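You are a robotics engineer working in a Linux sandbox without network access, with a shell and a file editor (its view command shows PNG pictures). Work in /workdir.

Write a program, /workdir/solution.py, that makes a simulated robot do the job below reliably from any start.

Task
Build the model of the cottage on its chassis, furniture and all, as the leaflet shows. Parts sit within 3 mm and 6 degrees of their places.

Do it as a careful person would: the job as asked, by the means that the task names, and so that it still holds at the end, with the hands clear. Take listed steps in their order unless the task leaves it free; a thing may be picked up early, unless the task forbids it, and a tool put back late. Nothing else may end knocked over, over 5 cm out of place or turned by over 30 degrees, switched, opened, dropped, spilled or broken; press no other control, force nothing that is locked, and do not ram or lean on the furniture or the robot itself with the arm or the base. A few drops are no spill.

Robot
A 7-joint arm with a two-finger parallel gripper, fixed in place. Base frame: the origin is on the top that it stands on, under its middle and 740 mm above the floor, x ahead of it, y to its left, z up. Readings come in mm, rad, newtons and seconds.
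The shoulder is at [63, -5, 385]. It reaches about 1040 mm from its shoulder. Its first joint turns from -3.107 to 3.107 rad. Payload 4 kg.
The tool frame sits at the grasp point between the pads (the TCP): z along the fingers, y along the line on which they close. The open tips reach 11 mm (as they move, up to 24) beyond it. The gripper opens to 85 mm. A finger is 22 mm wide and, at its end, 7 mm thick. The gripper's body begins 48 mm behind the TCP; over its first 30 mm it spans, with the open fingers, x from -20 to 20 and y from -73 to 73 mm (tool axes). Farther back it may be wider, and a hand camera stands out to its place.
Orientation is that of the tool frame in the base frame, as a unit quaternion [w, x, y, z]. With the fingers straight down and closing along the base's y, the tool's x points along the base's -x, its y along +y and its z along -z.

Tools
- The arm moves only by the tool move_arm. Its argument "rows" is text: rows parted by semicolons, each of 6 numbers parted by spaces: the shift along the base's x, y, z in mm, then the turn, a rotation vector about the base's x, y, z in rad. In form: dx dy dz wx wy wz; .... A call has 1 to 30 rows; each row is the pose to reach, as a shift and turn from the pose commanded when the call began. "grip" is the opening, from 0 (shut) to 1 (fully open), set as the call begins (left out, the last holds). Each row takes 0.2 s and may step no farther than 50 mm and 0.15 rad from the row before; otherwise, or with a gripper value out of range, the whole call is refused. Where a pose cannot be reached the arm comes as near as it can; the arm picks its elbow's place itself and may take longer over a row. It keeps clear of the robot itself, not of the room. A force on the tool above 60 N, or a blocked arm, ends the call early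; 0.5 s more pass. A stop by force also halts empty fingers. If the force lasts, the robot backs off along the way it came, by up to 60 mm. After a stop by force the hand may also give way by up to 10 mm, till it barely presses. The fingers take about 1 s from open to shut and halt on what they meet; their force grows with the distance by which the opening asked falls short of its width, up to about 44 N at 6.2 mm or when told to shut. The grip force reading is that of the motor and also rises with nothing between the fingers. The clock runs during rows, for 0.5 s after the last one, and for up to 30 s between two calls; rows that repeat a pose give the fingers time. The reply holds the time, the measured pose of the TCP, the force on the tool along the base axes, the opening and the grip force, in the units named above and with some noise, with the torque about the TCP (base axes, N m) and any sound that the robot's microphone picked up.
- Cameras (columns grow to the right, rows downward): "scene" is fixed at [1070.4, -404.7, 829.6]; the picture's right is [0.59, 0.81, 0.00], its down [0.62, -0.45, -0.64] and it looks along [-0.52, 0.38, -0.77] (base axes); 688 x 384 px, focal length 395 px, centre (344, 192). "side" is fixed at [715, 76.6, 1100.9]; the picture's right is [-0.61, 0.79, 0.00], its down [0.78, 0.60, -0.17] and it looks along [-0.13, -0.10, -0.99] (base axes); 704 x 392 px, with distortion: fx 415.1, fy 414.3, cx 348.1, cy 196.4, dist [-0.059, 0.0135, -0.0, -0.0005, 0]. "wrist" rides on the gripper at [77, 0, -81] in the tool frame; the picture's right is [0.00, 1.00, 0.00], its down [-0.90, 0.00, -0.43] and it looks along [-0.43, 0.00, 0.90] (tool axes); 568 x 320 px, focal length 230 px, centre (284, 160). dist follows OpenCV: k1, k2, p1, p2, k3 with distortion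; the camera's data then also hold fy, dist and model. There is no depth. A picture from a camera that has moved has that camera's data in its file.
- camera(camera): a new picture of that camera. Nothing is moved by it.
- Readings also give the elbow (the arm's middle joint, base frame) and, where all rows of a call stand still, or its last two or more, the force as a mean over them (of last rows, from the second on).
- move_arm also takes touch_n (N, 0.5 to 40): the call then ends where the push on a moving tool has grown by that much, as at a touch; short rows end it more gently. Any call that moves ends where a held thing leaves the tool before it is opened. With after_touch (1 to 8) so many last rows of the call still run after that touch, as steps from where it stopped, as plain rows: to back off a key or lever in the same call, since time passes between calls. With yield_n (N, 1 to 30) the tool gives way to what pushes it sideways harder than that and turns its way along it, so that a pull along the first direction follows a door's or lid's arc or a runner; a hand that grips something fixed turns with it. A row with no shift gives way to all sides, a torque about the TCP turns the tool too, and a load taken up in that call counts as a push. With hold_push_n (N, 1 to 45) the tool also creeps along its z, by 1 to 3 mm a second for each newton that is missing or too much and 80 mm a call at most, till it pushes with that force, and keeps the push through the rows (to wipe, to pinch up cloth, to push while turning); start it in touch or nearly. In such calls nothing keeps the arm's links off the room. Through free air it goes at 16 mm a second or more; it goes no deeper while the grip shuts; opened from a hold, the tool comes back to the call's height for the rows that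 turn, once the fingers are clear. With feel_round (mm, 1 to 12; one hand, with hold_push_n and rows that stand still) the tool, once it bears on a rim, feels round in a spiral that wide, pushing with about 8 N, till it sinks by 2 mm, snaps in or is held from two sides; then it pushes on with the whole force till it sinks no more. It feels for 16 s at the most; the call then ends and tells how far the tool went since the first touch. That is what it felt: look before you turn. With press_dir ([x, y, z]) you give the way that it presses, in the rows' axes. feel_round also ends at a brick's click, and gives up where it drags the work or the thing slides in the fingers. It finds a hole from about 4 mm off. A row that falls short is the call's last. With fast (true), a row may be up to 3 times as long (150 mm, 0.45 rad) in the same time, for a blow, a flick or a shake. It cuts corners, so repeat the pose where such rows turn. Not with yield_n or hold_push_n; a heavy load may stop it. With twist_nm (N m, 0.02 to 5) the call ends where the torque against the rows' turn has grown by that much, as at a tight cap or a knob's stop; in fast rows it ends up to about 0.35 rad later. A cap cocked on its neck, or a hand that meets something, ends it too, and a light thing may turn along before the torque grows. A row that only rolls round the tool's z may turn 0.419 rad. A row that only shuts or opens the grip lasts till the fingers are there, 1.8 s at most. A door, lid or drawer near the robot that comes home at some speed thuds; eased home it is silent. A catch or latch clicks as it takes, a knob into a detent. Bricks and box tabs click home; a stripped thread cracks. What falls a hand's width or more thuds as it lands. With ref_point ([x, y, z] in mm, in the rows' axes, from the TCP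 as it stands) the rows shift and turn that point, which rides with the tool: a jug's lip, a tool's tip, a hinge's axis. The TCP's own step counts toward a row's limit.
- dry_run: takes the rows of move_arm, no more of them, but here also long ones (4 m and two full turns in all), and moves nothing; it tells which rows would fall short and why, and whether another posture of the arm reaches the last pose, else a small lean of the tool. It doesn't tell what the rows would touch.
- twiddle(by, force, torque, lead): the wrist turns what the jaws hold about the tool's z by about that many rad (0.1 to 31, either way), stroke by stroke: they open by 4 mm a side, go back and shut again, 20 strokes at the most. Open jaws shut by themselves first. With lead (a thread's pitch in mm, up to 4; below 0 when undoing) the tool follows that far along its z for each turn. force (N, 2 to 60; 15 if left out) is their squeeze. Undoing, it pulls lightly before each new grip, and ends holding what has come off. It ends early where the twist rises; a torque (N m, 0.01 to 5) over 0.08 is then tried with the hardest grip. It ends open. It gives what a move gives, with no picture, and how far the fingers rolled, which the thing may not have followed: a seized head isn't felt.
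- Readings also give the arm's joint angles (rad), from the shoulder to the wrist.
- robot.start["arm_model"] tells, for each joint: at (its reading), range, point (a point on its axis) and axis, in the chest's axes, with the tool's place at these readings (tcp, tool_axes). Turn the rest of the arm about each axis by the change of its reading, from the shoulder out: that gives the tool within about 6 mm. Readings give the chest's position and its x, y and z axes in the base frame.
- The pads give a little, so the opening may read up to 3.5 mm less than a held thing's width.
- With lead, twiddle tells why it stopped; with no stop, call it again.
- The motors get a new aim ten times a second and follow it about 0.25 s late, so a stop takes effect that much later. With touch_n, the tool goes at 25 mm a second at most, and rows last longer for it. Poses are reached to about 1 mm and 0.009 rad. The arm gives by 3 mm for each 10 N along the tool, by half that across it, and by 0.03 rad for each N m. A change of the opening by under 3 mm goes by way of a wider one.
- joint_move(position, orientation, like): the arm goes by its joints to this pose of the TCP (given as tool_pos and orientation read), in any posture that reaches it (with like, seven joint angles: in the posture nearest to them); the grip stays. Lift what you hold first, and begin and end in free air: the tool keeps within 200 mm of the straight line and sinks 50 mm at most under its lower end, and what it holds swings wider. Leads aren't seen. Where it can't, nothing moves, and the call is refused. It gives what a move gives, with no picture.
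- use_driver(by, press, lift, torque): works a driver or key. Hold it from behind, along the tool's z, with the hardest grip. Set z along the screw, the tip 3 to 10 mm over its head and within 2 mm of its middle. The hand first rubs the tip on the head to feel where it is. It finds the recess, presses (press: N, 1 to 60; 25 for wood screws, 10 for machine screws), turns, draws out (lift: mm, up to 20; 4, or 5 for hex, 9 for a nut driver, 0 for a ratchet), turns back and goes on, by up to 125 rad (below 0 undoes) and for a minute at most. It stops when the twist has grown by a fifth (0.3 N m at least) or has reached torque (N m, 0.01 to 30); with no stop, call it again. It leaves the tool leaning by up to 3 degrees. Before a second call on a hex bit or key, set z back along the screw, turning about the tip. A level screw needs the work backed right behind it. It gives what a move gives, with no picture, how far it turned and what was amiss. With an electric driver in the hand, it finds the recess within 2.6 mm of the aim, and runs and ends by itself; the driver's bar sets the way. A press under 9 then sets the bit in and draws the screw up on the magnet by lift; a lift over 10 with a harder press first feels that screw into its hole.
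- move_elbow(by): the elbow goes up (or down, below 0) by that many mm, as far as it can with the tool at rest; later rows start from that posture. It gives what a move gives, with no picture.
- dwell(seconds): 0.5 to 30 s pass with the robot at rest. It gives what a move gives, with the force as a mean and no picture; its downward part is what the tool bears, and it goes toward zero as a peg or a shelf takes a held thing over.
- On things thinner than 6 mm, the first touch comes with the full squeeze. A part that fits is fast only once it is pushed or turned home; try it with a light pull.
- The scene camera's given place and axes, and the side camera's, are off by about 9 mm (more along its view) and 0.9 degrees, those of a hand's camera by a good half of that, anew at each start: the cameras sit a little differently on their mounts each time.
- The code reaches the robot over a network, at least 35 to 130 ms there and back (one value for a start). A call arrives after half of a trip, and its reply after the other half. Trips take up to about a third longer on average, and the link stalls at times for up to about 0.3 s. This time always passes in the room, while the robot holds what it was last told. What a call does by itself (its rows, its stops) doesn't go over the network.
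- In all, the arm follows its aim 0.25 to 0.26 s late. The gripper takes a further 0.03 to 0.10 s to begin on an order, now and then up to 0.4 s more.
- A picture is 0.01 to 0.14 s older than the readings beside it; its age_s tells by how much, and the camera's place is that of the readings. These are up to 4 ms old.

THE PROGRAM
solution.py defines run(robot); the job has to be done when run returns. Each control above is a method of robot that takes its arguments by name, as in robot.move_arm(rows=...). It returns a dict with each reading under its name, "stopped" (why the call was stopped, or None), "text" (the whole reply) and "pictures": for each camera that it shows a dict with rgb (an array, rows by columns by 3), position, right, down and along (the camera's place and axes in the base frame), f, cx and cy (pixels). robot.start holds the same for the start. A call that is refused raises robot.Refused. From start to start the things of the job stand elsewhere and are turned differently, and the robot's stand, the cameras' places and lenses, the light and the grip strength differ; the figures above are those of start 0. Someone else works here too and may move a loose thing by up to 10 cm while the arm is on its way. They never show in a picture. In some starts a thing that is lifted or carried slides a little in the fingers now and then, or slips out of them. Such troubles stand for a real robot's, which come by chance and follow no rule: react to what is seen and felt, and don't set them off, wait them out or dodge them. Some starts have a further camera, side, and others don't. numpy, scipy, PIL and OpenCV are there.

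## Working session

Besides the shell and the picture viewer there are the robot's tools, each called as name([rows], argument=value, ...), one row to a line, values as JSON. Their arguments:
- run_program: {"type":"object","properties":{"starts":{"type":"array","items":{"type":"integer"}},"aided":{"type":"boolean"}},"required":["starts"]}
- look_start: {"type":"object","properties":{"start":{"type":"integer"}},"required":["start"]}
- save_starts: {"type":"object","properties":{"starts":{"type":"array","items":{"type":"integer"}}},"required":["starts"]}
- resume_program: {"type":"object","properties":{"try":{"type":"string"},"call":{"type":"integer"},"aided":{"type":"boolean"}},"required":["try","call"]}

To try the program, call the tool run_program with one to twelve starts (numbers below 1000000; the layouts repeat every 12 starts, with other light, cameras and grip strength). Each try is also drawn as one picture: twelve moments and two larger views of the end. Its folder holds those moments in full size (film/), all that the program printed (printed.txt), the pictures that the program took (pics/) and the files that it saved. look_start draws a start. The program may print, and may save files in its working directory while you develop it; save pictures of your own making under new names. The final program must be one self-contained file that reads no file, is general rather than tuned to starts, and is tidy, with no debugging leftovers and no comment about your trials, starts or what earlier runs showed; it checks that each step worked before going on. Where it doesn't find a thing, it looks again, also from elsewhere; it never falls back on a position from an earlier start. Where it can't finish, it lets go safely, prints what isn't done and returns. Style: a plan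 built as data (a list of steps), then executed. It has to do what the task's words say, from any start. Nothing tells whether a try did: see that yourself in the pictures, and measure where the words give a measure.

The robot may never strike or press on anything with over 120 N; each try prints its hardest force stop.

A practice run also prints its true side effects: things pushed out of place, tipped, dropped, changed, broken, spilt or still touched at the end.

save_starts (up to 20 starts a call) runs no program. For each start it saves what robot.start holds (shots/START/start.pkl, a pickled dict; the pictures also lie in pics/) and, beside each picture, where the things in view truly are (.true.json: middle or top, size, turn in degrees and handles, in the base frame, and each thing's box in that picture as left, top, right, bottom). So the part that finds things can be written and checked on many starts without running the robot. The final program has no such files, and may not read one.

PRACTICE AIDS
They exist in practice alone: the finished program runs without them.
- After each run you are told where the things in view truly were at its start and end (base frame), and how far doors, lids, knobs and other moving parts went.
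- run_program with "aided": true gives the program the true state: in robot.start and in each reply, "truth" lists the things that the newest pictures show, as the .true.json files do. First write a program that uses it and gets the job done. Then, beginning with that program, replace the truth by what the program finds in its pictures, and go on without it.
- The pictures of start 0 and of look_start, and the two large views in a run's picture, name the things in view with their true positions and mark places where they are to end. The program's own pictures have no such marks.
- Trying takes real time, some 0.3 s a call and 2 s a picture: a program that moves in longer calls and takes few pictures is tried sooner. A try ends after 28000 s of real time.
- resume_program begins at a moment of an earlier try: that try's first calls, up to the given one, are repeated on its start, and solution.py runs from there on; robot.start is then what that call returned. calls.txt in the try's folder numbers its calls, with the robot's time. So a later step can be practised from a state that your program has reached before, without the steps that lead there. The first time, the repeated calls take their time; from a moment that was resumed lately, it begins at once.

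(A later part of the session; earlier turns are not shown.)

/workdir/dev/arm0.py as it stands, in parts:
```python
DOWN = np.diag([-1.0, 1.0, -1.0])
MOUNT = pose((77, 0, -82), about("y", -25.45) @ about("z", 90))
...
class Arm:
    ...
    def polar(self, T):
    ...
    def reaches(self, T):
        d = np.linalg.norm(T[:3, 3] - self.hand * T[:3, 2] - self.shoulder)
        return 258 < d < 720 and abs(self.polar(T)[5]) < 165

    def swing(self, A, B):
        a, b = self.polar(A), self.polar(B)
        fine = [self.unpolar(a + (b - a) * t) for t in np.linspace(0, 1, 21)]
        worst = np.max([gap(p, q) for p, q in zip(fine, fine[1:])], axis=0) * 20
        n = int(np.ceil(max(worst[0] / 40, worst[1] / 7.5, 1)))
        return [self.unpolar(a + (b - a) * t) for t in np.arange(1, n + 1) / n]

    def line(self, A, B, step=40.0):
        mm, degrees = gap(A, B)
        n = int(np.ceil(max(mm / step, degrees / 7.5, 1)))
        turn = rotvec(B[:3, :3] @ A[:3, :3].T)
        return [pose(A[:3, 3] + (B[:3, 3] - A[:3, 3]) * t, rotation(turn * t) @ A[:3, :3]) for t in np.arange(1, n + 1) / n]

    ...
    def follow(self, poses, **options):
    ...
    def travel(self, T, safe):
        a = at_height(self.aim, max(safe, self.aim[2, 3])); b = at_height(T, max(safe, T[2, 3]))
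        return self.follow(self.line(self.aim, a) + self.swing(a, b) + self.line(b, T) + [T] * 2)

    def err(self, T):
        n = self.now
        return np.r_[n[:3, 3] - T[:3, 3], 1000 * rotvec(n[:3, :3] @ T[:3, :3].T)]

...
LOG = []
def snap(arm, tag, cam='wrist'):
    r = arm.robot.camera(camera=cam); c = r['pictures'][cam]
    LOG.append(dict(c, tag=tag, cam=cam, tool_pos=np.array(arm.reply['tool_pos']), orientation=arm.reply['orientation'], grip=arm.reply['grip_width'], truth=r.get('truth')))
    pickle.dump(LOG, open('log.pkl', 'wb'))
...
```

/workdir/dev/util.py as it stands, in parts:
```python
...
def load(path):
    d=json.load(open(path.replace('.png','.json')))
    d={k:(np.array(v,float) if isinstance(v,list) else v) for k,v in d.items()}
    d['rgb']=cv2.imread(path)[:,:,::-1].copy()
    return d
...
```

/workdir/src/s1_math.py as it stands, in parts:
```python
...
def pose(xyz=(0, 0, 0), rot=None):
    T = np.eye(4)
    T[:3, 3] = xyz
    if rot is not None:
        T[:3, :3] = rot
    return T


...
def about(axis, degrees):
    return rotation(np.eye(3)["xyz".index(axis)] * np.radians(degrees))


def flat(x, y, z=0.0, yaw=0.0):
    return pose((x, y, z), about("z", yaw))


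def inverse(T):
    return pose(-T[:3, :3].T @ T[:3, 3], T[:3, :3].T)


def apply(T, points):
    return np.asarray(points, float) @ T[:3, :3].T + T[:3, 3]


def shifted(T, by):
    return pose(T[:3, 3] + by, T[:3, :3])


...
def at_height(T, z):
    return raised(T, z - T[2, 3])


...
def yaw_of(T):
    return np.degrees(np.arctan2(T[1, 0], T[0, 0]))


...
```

View /workdir/pics/scenes.png

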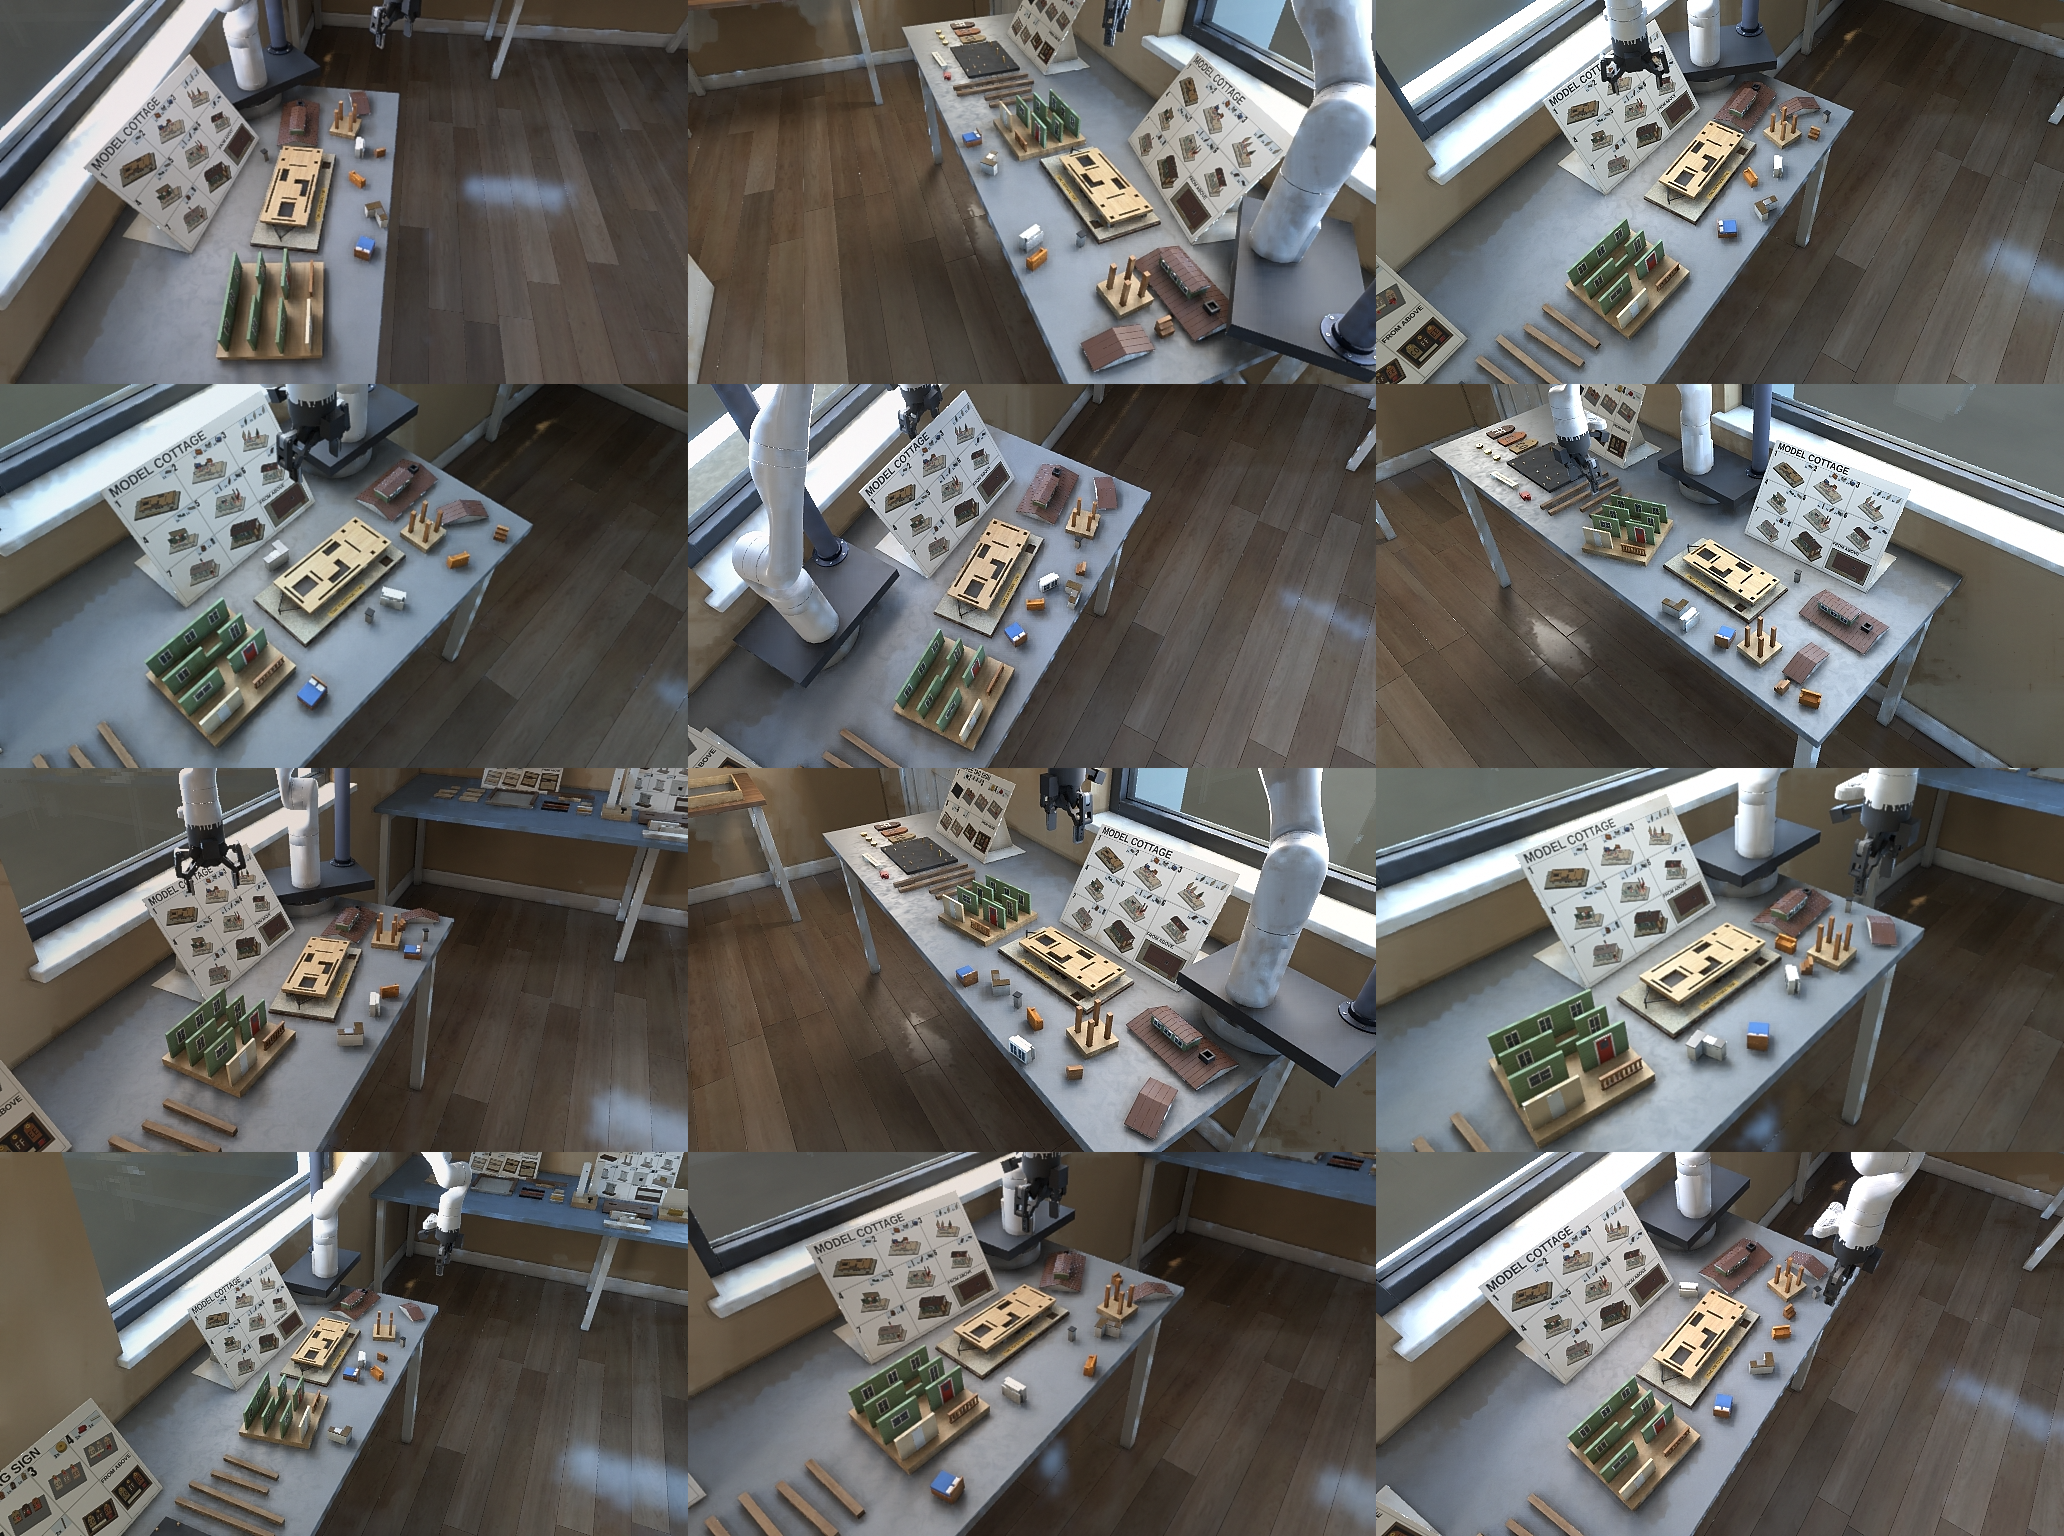

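```bash
cd /workdir; cat > dev/t1.py <<'E'
import json,numpy as np
for i in range(12):
    t=json.load(open(f'/workdir/shots/{i}/pics/000_scene.true.json'))['things']
    ch=[a for a in t if a['name']=='model chassis'][0]
    c=np.array(ch['centre'][:2]); y=np.radians(ch['yaw'])
    R=np.array([[np.cos(y),-np.sin(y)],[np.sin(y),np.cos(y)]])
    o=c-R@[15,-8.5]
    s=f"{i}: house {o.round()} yaw {ch['yaw']} r={np.hypot(o[0]-60,o[1]):.0f} |"
    for a in t:
        if a['name'] in('model bed','model kitchen','model sofa','main roof','outset window','notched wall','partition wall','porch railing'):
            p=np.array(a['centre'][:2]); h=R.T@(p-o)
            s+=f" {a['name'].split()[-1][:4] if 'wall' not in a['name'] else a['name'][:4]} ({h[0]:.0f},{h[1]:.0f},{(a['yaw']-ch['yaw']+180)%360-180:.0f}) r{np.hypot(p[0]-60,p[1]):.0f}"
    print(s)
    d=json.load(open(f'/workdir/shots/{i}/pics/000_scene.json')); print('    ',d['position'],d['f'])
E
python dev/t1.py
```

```text
0: house [ 470. -123.] yaw 136.0 r=428 | notc (-302,8,8) r708 part (-344,-109,8) r786 rail (-231,-93,8) r676 wind (210,-160,-180) r395 bed (-128,-203,-15) r646 kitc (-30,-223,24) r587 sofa (90,-164,51) r463 roof (306,42,7) r172
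     [1070.4, -404.7, 829.6] 394.7
1: house [ 453. -146.] yaw 136.0 r=419 | notc (-286,-7,1) r693 part (-341,-119,1) r780 rail (-227,-117,1) r674 wind (118,-229,-68) r478 bed (-315,-234,-87) r806 kitc (-177,-217,-50) r680 sofa (174,-240,-67) r459 roof (356,10,1) r161
     [261.0, 722.7, 740.7] 434.8
2: house [440. -96.] yaw 137.0 r=392 | notc (-366,-14,-7) r738 part (-435,-117,-7) r837 rail (-322,-130,-7) r738 wind (130,-187,-153) r433 bed (-122,-171,-54) r588 kitc (-13,-232,148) r552 sofa (57,-140,-120) r436 roof (308,19,2) r174
     [1386.3, -217.3, 1140.2] 527.5
3: house [ 298. -332.] yaw 90.0 r=409 | notc (-305,18,2) r674 part (-357,-94,2) r765 rail (-243,-90,2) r662 wind (61,-150,116) r474 bed (-211,-176,-175) r683 kitc (-38,128,-5) r386 sofa (250,-189,153) r436 roof (335,66,2) r173
     [778.9, -767.7, 931.5] 492.4
4: house [291. 348.] yaw 96.0 r=418 | notc (-305,-44,-1) r311 part (-364,-153,-1) r421 rail (-251,-156,-1) r428 wind (51,-159,-36) r566 bed (-119,-145,60) r459 kitc (40,-229,2) r614 sofa (-20,-155,118) r518 roof (337,-36,1) r725
     [768.8, -214.2, 1214.0] 524.8
5: house [310. 341.] yaw 90.0 r=423 | notc (-342,-43,24) r292 part (-349,-167,24) r416 rail (-245,-120,24) r381 wind (64,-192,-86) r599 bed (168,-170,108) r660 kitc (2,-184,9) r553 sofa (435,-176,21) r885 roof (355,82,-1) r716
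     [1109.4, 1097.6, 1032.9] 527.5
6: house [ 475. -107.] yaw 146.0 r=428 | notc (-286,139,-14) r690 part (-369,47,-14) r779 rail (-258,19,-14) r673 wind (-77,-177,-171) r577 bed (196,-236,93) r432 kitc (-197,-142,-73) r665 sofa (-6,-201,120) r535 roof (324,-21,-7) r182
     [1586.2, -440.0, 820.7] 527.5
7: house [ 230. -404.] yaw 97.0 r=438 | notc (-309,24,5) r737 part (-356,-90,5) r805 rail (-243,-80,5) r694 wind (171,-276,5) r469 bed (-108,-219,173) r629 kitc (-26,-177,-33) r537 sofa (120,-196,162) r437 roof (370,-17,-11) r146
     [812.7, 340.0, 698.0] 452.7
8: house [ 227. -407.] yaw 89.0 r=440 | notc (-318,11,-9) r741 part (-391,-90,-9) r837 rail (-278,-107,-9) r738 wind (124,-161,-136) r437 bed (-44,-208,35) r588 kitc (-135,-164,103) r637 sofa (218,-72,-84) r308 roof (350,6,7) r176
     [852.2, -1007.3, 705.4] 527.5
9: house [ 210. -382.] yaw 93.0 r=411 | notc (-321,3,7) r722 part (-365,-114,7) r793 rail (-251,-100,7) r681 wind (6,-157,-164) r479 bed (-70,-148,93) r538 kitc (-335,-209,-94) r800 sofa (-39,-226,-124) r558 roof (348,-10,-12) r146
     [884.5, -1680.7, 1113.3] 527.5
10: house [ 258. -337.] yaw 87.0 r=390 | notc (-303,-31,-2) r675 part (-364,-140,-2) r776 rail (-249,-144,-2) r678 wind (-137,-180,93) r608 bed (-386,-245,104) r848 kitc (172,-220,101) r461 sofa (39,-259,-160) r554 roof (333,48,31) r167
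     [883.7, -990.5, 733.5] 448.1
11: house [ 304. -360.] yaw 90.0 r=435 | notc (-283,-4,-7) r689 part (-353,-106,-7) r794 rail (-240,-120,-7) r701 wind (143,121,118) r249 bed (-104,-152,22) r610 kitc (45,-170,-52) r520 sofa (158,-168,-49) r458 roof (309,66,-10) r185
     [692.0, -823.5, 907.7] 421.1
```

```bash
cd /workdir; python - <<'E'
import pickle
s=pickle.load(open('shots/0/start.pkl','rb'))
print(s.keys()); print(s['text'][:1500]); print(s['arm_model'])
for k,v in s['pictures'].items(): print(k,{a:b for a,b in v.items() if a!='rgb'})
E
cat solution.py | head -30; ls pics; ls runs/004_start4/pics
```

```text
dict_keys(['stopped', 'text', 'time_s', 'tool_pos', 'orientation', 'ft_force', 'moment', 'grip_width', 'grip_force', 'joint angles', 'elbow', 'chest position', 'chest axes', 'pictures', 'arm_model'])
time_s: 0.0
tool_pos: [393.9, 269.3, 305.6]
orientation: [0.0, 0.0, 1.0, 0.0]
ft_force: [0.1, 0.4, 0.3]
moment: [-0.01, -0.03, -0.01]
grip_width: 85.1
grip_force: 0.1
joint angles: [0.483, 0.401, -0.265, 1.712, 0.119, 1.044, 2.353]
elbow: [209.6, 70.3, 770.8]
chest position: [-0.1, -0.1, 384.9]
chest axes: [[1.0, 0.0004, 0.0], [-0.0004, 1.0, 0.0], [0.0, 0.0, 1.0]]
{'at': [0.48415, 0.40212, -0.26581, 1.71147, 0.11921, 1.04301, 2.35218], 'range': [[-3.05433, 3.05433], [-2.19911, 2.19911], [-3.05433, 3.05433], [0.03491, 2.53073], [-3.05433, 3.05433], [-2.04204, 2.04204], [-3.05433, 3.05433]], 'point': [[60.0, 0.0, -128.3], [62.5, -4.8, 0.0], [138.4, 27.9, 193.6], [207.0, 71.0, 387.9], [329.6, 203.7, 283.7], [393.9, 268.8, 230.4], [393.9, 269.0, 62.9]], 'axis': [[0.0, 0.0, 1.0], [-0.4655, 0.885, 0.0], [-0.3464, -0.1822, -0.9202], [-0.663, 0.7415, 0.1028], [-0.6084, -0.6138, 0.503], [-0.7102, 0.704, 0.0001], [-0.0004, -0.0005, 1.0]], 'slides': [False, False, False, False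, False, False, False], 'tcp': [393.9, 269.1, -79.1], 'tool_axes': [[-1.0, -0.0003, -0.0004], [-0.0003, 1.0, 0.0005], [0.0004, 0.0005, -1.0]]}
scene {'position': array([1070.4, -404.7,  829.6]), 'right': array([0.59  , 0.8074, 0.    ]), 'down': array([ 0.6184, -0.4519, -0.6429]), 'along': array([-0.5191,  0.3793, -0.766 ]), 'f': 394.7, 'cx': 344.0, 'cy': 192.0, 'age_s': 0.109}
wrist {'position': array([316.9, 268.3, 387.7]), 'right': array([ 0.e+00,  1.e+00, -8.e-04]), 'down': array([9.029e-01, 3.000e-04, 4.298e-01]), 'along': array([ 4.298e-01, -7.000e-04, -9.029e-01]), 'f': 229.7, 'cx': 284.0, 'cy': 160.0, 'age_s': 0.037}
side {'position': array([ 715. ,   76.6, 1100.9]), 'right': array([-0.6125,  0.7905,  0.    ]), 'down': array([ 0.7796,  0.6041, -0.1653]), 'along': array([-0.1306, -0.1012, -0.9863]), 'f': 415.1, 'cx': 348.1, 'cy': 196.4, 'fy': 414.3, 'dist': array([-0.059 ,  0.0135, -0.    , -0.0005,  0.    ]), 'model': 'radial', 'age_s': 0.084}
import itertools
from dataclasses import dataclass, field

import cv2
import numpy as np
from scipy.ndimage import maximum_filter
from scipy.spatial import ConvexHull
from scipy.spatial.transform import Rotation


class Trouble(Exception):
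    """A step did not work out; the message says how."""


# ---------------------------------------------------------------- poses (4 x 4, mm)

def pose(xyz=(0, 0, 0), rot=None):
    T = np.eye(4)
    T[:3, 3] = xyz
    if rot is not None:
        T[:3, :3] = rot
    return T


def rotation(vector):
    return cv2.Rodrigues(np.asarray(vector, float))[0]


def rotvec(R):
    return Rotation.from_matrix(R[:3, :3]).as_rotvec()
scenes.png
000_scene.json
000_scene.png
000_side.json
000_side.png
000_wrist.json
000_wrist.png
008_wrist.json
008_wrist.png
010_wrist.json
010_wrist.png
012_wrist.json
012_wrist.png
014_wrist.json
014_wrist.png
017_wrist.json
017_wrist.png
019_wrist.json
019_wrist.png
021_wrist.json
021_wrist.png
023_wrist.json
023_wrist.png
026_wrist.json
026_wrist.png
```

```bash
cd /workdir; cat > dev/collect.py <<'E'
def vantage(target, yaw, tilt, dist):
    R = about('z', yaw) @ about('y', -tilt) @ DOWN
    return pose(np.array(target) - R @ MOUNT[:3, 2] * dist - R @ MOUNT[:3, 3], R)

def covers(T, pts):
    q = apply(inverse(T @ MOUNT), pts); uv = q[:, :2] / q[:, 2:] * 230 + (284, 160)
    return (q[:, 2] > 0) & (uv > 25).all(1) & (uv < (543, 295)).all(1) & ~((uv[:, 1] > 185) & (np.abs(uv[:, 0] - 284) > 50)) & (np.linalg.norm(q, axis=1) < 460)

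def run(robot):
    arm = Arm(robot)
    ch = [t for t in robot.start['truth'] if t['name'] == 'model chassis'][0]
    H = flat(ch['centre'][0], ch['centre'][1], 0, ch['yaw']) @ flat(-15, 8.5)
    LOG.append(dict(robot.start['pictures']['scene'], tag='scene', cam='scene', truth=robot.start['truth'], house=H))
    arm.follow(arm.line(arm.aim, at_height(arm.aim, 320)))
    cal = []
    for base, d in ((0, 240), (90, 200), (180, 240), (270, 280)):
        for dy in (0, 25, -25):
            T = vantage(apply(H, (30, 0, 46)), yaw_of(H) + base + dy, 0, d + 30)
            if arm.reaches(T):
                cal.append(T); break
    cal.sort(key=lambda T: arm.polar(T)[5])
    if abs(arm.polar(cal[0])[5] - arm.polar(arm.aim)[5]) > abs(arm.polar(cal[-1])[5] - arm.polar(arm.aim)[5]): cal.reverse()
    for i, T in enumerate(cal):
        arm.travel(T, 320 if i == 0 else 150); snap(arm, 'cal')
    pts = apply(H, [(x, y, 15) for x in range(-560, 621, 40) for y in range(-330, 171, 40)])
    r = np.hypot(pts[:, 0] - 60, pts[:, 1]); pts = pts[(r > 120) & (r < 920)]
    cands = []
    for x in range(-500, 601, 100):
        for y in range(-300, 61, 90):
            for yaw in range(0, 360, 45):
                for tilt in (0, 15):
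                    T = pose(apply(H, (x, y, 230)), about('z', yaw_of(H) + yaw) @ about('y', -tilt) @ DOWN)
                    if arm.reaches(T): cands.append(T)
    C = np.array([covers(T, pts) for T in cands]); need = np.full(len(pts), 2); pick = []
    while len(pick) < 10:
        gain = C @ (need ** 2 / 2 + need / 2)
        for P in pick: gain[[np.linalg.norm((P @ MOUNT)[:3, 3] - (T @ MOUNT)[:3, 3]) < 100 for T in cands]] = 0
        k = gain.argmax()
        if gain[k] < 8: break
        pick.append(cands[k]); need = np.maximum(need - C[k], 0)
    print(len(cands), len(pick), np.bincount(need))
    while pick:
        k = int(np.argmin([len(arm.swing(arm.aim, T)) for T in pick])); T = pick.pop(k)
        arm.travel(T, 230); snap(arm, 'survey')
    print('time', arm.reply['time_s'])
    import time
    for k in range(2):
        arm.follow([shifted(arm.aim, (3, 2, 1))] * 2)
        T = arm.aim; t0 = arm.reply['time_s']
        q = Rotation.from_matrix(T[:3, :3]).as_quat()
        e0 = arm.err(T)
        arm.reply = robot.joint_move(position=list(T[:3, 3]), orientation=[q[3], *q[:3]], like=list(arm.reply['joint angles']))
        print('jm', np.round(e0, 1), np.round(arm.err(T), 1), arm.reply['time_s'] - t0)
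E
cat src/s1_math.py dev/arm0.py dev/collect.py > solution.py
```

```text
(no output)
```

run_program(starts=[0,1,4], aided=true)

```text
start 0: the program ran to its end; ended at 59 s after 35 calls; force stops 0; side effects: none; picture: runs/009_start0/film.png
truly, at the start (base frame, mm): model chassis middle [465.0, -106.0, 23.0], turned 136.0 degrees; long wall middle [650.0, -383.0, 48.0], turned 144.0 degrees; notched wall middle [682.0, -338.0, 48.0], turned 144.0 degrees; end wall middle [760.0, -328.0, 48.0], turned 144.0 degrees; entrance wall middle [668.0, -260.0, 48.0], turned 144.0 degrees; partition wall middle [793.0, -283.0, 44.0], turned 144.0 degrees; porch railing middle [701.0, -216.0, 28.0], turned 144.0 degrees; outset window middle [430.0, 138.0, 19.0], turned -44.0 degrees; model bed middle [703.0, -65.0, 18.0], turned 121.0 degrees; model kitchen middle [647.0, 17.0, 18.0], turned 160.0 degrees; model sofa middle [519.0, 58.0, 17.0], turned -173.0 degrees; porch post middle [354.0, 161.0, 47.0], turned 125.0 degrees; porch post middle [318.0, 136.0, 47.0], turned 125.0 degrees; porch post middle [328.0, 197.0, 47.0], turned 125.0 degrees; porch post middle [292.0, 172.0, 47.0], turned 125.0 degrees; main roof middle [221.0, 60.0, 27.0], turned 143.0 degrees
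truly, at the end (base frame, mm): model chassis middle [465.0, -106.0, 23.0], turned 136.0 degrees; long wall middle [650.0, -383.0, 48.0], turned 144.0 degrees; notched wall middle [682.0, -338.0, 48.0], turned 144.0 degrees; end wall middle [760.0, -328.0, 48.0], turned 144.0 degrees; entrance wall middle [668.0, -260.0, 48.0], turned 144.0 degrees; partition wall middle [793.0, -283.0, 44.0], turned 144.0 degrees; porch railing middle [701.0, -216.0, 28.0], turned 144.0 degrees; outset window middle [430.0, 138.0, 19.0], turned -44.0 degrees; model bed middle [703.0, -65.0, 18.0], turned 121.0 degrees; model kitchen middle [647.0, 17.0, 18.0], turned 160.0 degrees; model sofa middle [519.0, 58.0, 17.0], turned -173.0 degrees; porch post middle [354.0, 161.0, 47.0], turned 125.0 degrees; porch post middle [318.0, 136.0, 47.0], turned 125.0 degrees; porch post middle [328.0, 197.0, 47.0], turned 125.0 degrees; porch post middle [292.0, 172.0, 47.0], turned 125.0 degrees; main roof middle [221.0, 60.0, 27.0], turned 143.0 degrees
607 10 [323  26]
time 54.5
jm [0.1 0.2 1.2 0.  0.  0.1] [ 0.1  0.3 -0.4  0.   0.   2.7] 0.8999999999999986
jm [-0.4 -0.1 -0.5  0.   0.   0.1] [-0.4 -0.  -0.4  0.   0.   2.7] 1.0

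start 1: the program ran to its end; ended at 57 s after 34 calls; force stops 0; side effects: none; picture: runs/009_start1/film.png
truly, at the start (base frame, mm): model chassis middle [448.0, -129.0, 23.0], turned 136.0 degrees; long wall middle [627.0, -379.0, 48.0], turned 137.0 degrees; notched wall middle [664.0, -339.0, 48.0], turned 137.0 degrees; end wall middle [743.0, -337.0, 48.0], turned 137.0 degrees; entrance wall middle [660.0, -260.0, 48.0], turned 137.0 degrees; partition wall middle [781.0, -297.0, 44.0], turned 137.0 degrees; porch railing middle [697.0, -219.0, 28.0], turned 137.0 degrees; outset window middle [527.0, 101.0, 19.0], turned 68.0 degrees; model bed middle [842.0, -196.0, 18.0], turned 49.0 degrees; model kitchen middle [731.0, -112.0, 18.0], turned 86.0 degrees; model sofa middle [494.0, 148.0, 17.0], turned 69.0 degrees; porch post middle [331.0, 161.0, 47.0], turned 141.0 degrees; porch post middle [304.0, 127.0, 47.0], turned 141.0 degrees; porch post middle [297.0, 189.0, 47.0], turned 141.0 degrees; porch post middle [270.0, 155.0, 47.0], turned 141.0 degrees; main roof middle [190.0, 95.0, 27.0], turned 137.0 degrees
truly, at the end (base frame, mm): model chassis middle [448.0, -129.0, 23.0], turned 136.0 degrees; long wall middle [627.0, -379.0, 48.0], turned 137.0 degrees; notched wall middle [664.0, -339.0, 48.0], turned 137.0 degrees; end wall middle [743.0, -337.0, 48.0], turned 137.0 degrees; entrance wall middle [660.0, -260.0, 48.0], turned 137.0 degrees; partition wall middle [781.0, -297.0, 44.0], turned 137.0 degrees; porch railing middle [697.0, -219.0, 28.0], turned 137.0 degrees; outset window middle [527.0, 101.0, 19.0], turned 68.0 degrees; model bed middle [842.0, -196.0, 18.0], turned 49.0 degrees; model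 kitchen middle [731.0, -112.0, 18.0], turned 86.0 degrees; model sofa middle [494.0, 148.0, 17.0], turned 69.0 degrees; porch post middle [331.0, 161.0, 47.0], turned 141.0 degrees; porch post middle [304.0, 127.0, 47.0], turned 141.0 degrees; porch post middle [297.0, 189.0, 47.0], turned 141.0 degrees; porch post middle [270.0, 155.0, 47.0], turned 141.0 degrees; main roof middle [190.0, 95.0, 27.0], turned 137.0 degrees
603 10 [312  31]
time 53.9
jm [ 0.3 -0.7  1.2 -0.7 -1.9 -0.9] [ 0.1 -0.2  0.1 -0.7 -1.9 -0.9] 0.8000000000000043
jm [-0.4  0.4 -0.3 -0.7 -1.9 -0.9] [-0.5  0.3 -0.3 -0.7 -1.9 -0.9] 0.7999999999999972

start 4: the program ran to its end; ended at 58 s after 33 calls; force stops 0; side effects: none; picture: runs/009_start4/film.png
truly, at the start (base frame, mm): model chassis middle [298.0, 364.0, 23.0], turned 96.0 degrees; long wall middle [312.0, 44.0, 48.0], turned 95.0 degrees; notched wall middle [367.0, 49.0, 48.0], turned 95.0 degrees; end wall middle [426.0, -3.0, 48.0], turned 95.0 degrees; entrance wall middle [417.0, 111.0, 48.0], turned 95.0 degrees; partition wall middle [481.0, 2.0, 44.0], turned 95.0 degrees; porch railing middle [472.0, 115.0, 28.0], turned 95.0 degrees; outset window middle [444.0, 416.0, 19.0], turned 60.0 degrees; model bed middle [448.0, 245.0, 18.0], turned 156.0 degrees; model kitchen middle [515.0, 412.0, 18.0], turned 98.0 degrees; model sofa middle [447.0, 344.0, 17.0], turned -146.0 degrees; porch post middle [459.0, 621.0, 47.0], turned 101.0 degrees; porch post middle [416.0, 613.0, 47.0], turned 101.0 degrees; porch post middle [451.0, 664.0, 47.0], turned 101.0 degrees; porch post middle [408.0, 656.0, 47.0], turned 101.0 degrees; main roof middle [292.0, 687.0, 27.0], turned 97.0 degrees
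truly, at the end (base frame, mm): model chassis middle [298.0, 364.0, 23.0], turned 96.0 degrees; long wall middle [312.0, 44.0, 48.0], turned 95.0 degrees; notched wall middle [367.0, 49.0, 48.0], turned 95.0 degrees; end wall middle [426.0, -3.0, 48.0], turned 95.0 degrees; entrance wall middle [417.0, 111.0, 48.0], turned 95.0 degrees; partition wall middle [481.0, 2.0, 44.0], turned 95.0 degrees; porch railing middle [472.0, 115.0, 28.0], turned 95.0 degrees; outset window middle [444.0, 416.0, 19.0], turned 60.0 degrees; model bed middle [448.0, 245.0, 18.0], turned 156.0 degrees; model kitchen middle [515.0, 412.0, 18.0], turned 98.0 degrees; model sofa middle [447.0, 344.0, 17.0], turned -146.0 degrees; porch post middle [459.0, 621.0, 47.0], turned 101.0 degrees; porch post middle [416.0, 613.0, 47.0], turned 101.0 degrees; porch post middle [451.0, 664.0, 47.0], turned 101.0 degrees; porch post middle [408.0, 656.0, 47.0], turned 101.0 degrees; main roof middle [292.0, 687.0, 27.0], turned 97.0 degrees
570 10 [328  25]
time 53.9
jm [-0.1 -0.3 -0.2 -1.2 -4.3  2.8] [-0.2 -0.2  0.  -1.2 -4.3  2.8] 0.8999999999999986
jm [-0.  -0.4  0.  -1.2 -4.3  2.8] [-0.1 -0.4  0.1 -1.2 -4.3  2.8] 0.7000000000000028
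```

```bash
ls /workdir/runs
```

```text
002_start7
003_start4
004_start4
005_start2
006_start2
007_start3
008_start3
009_start0
009_start1
009_start4
```

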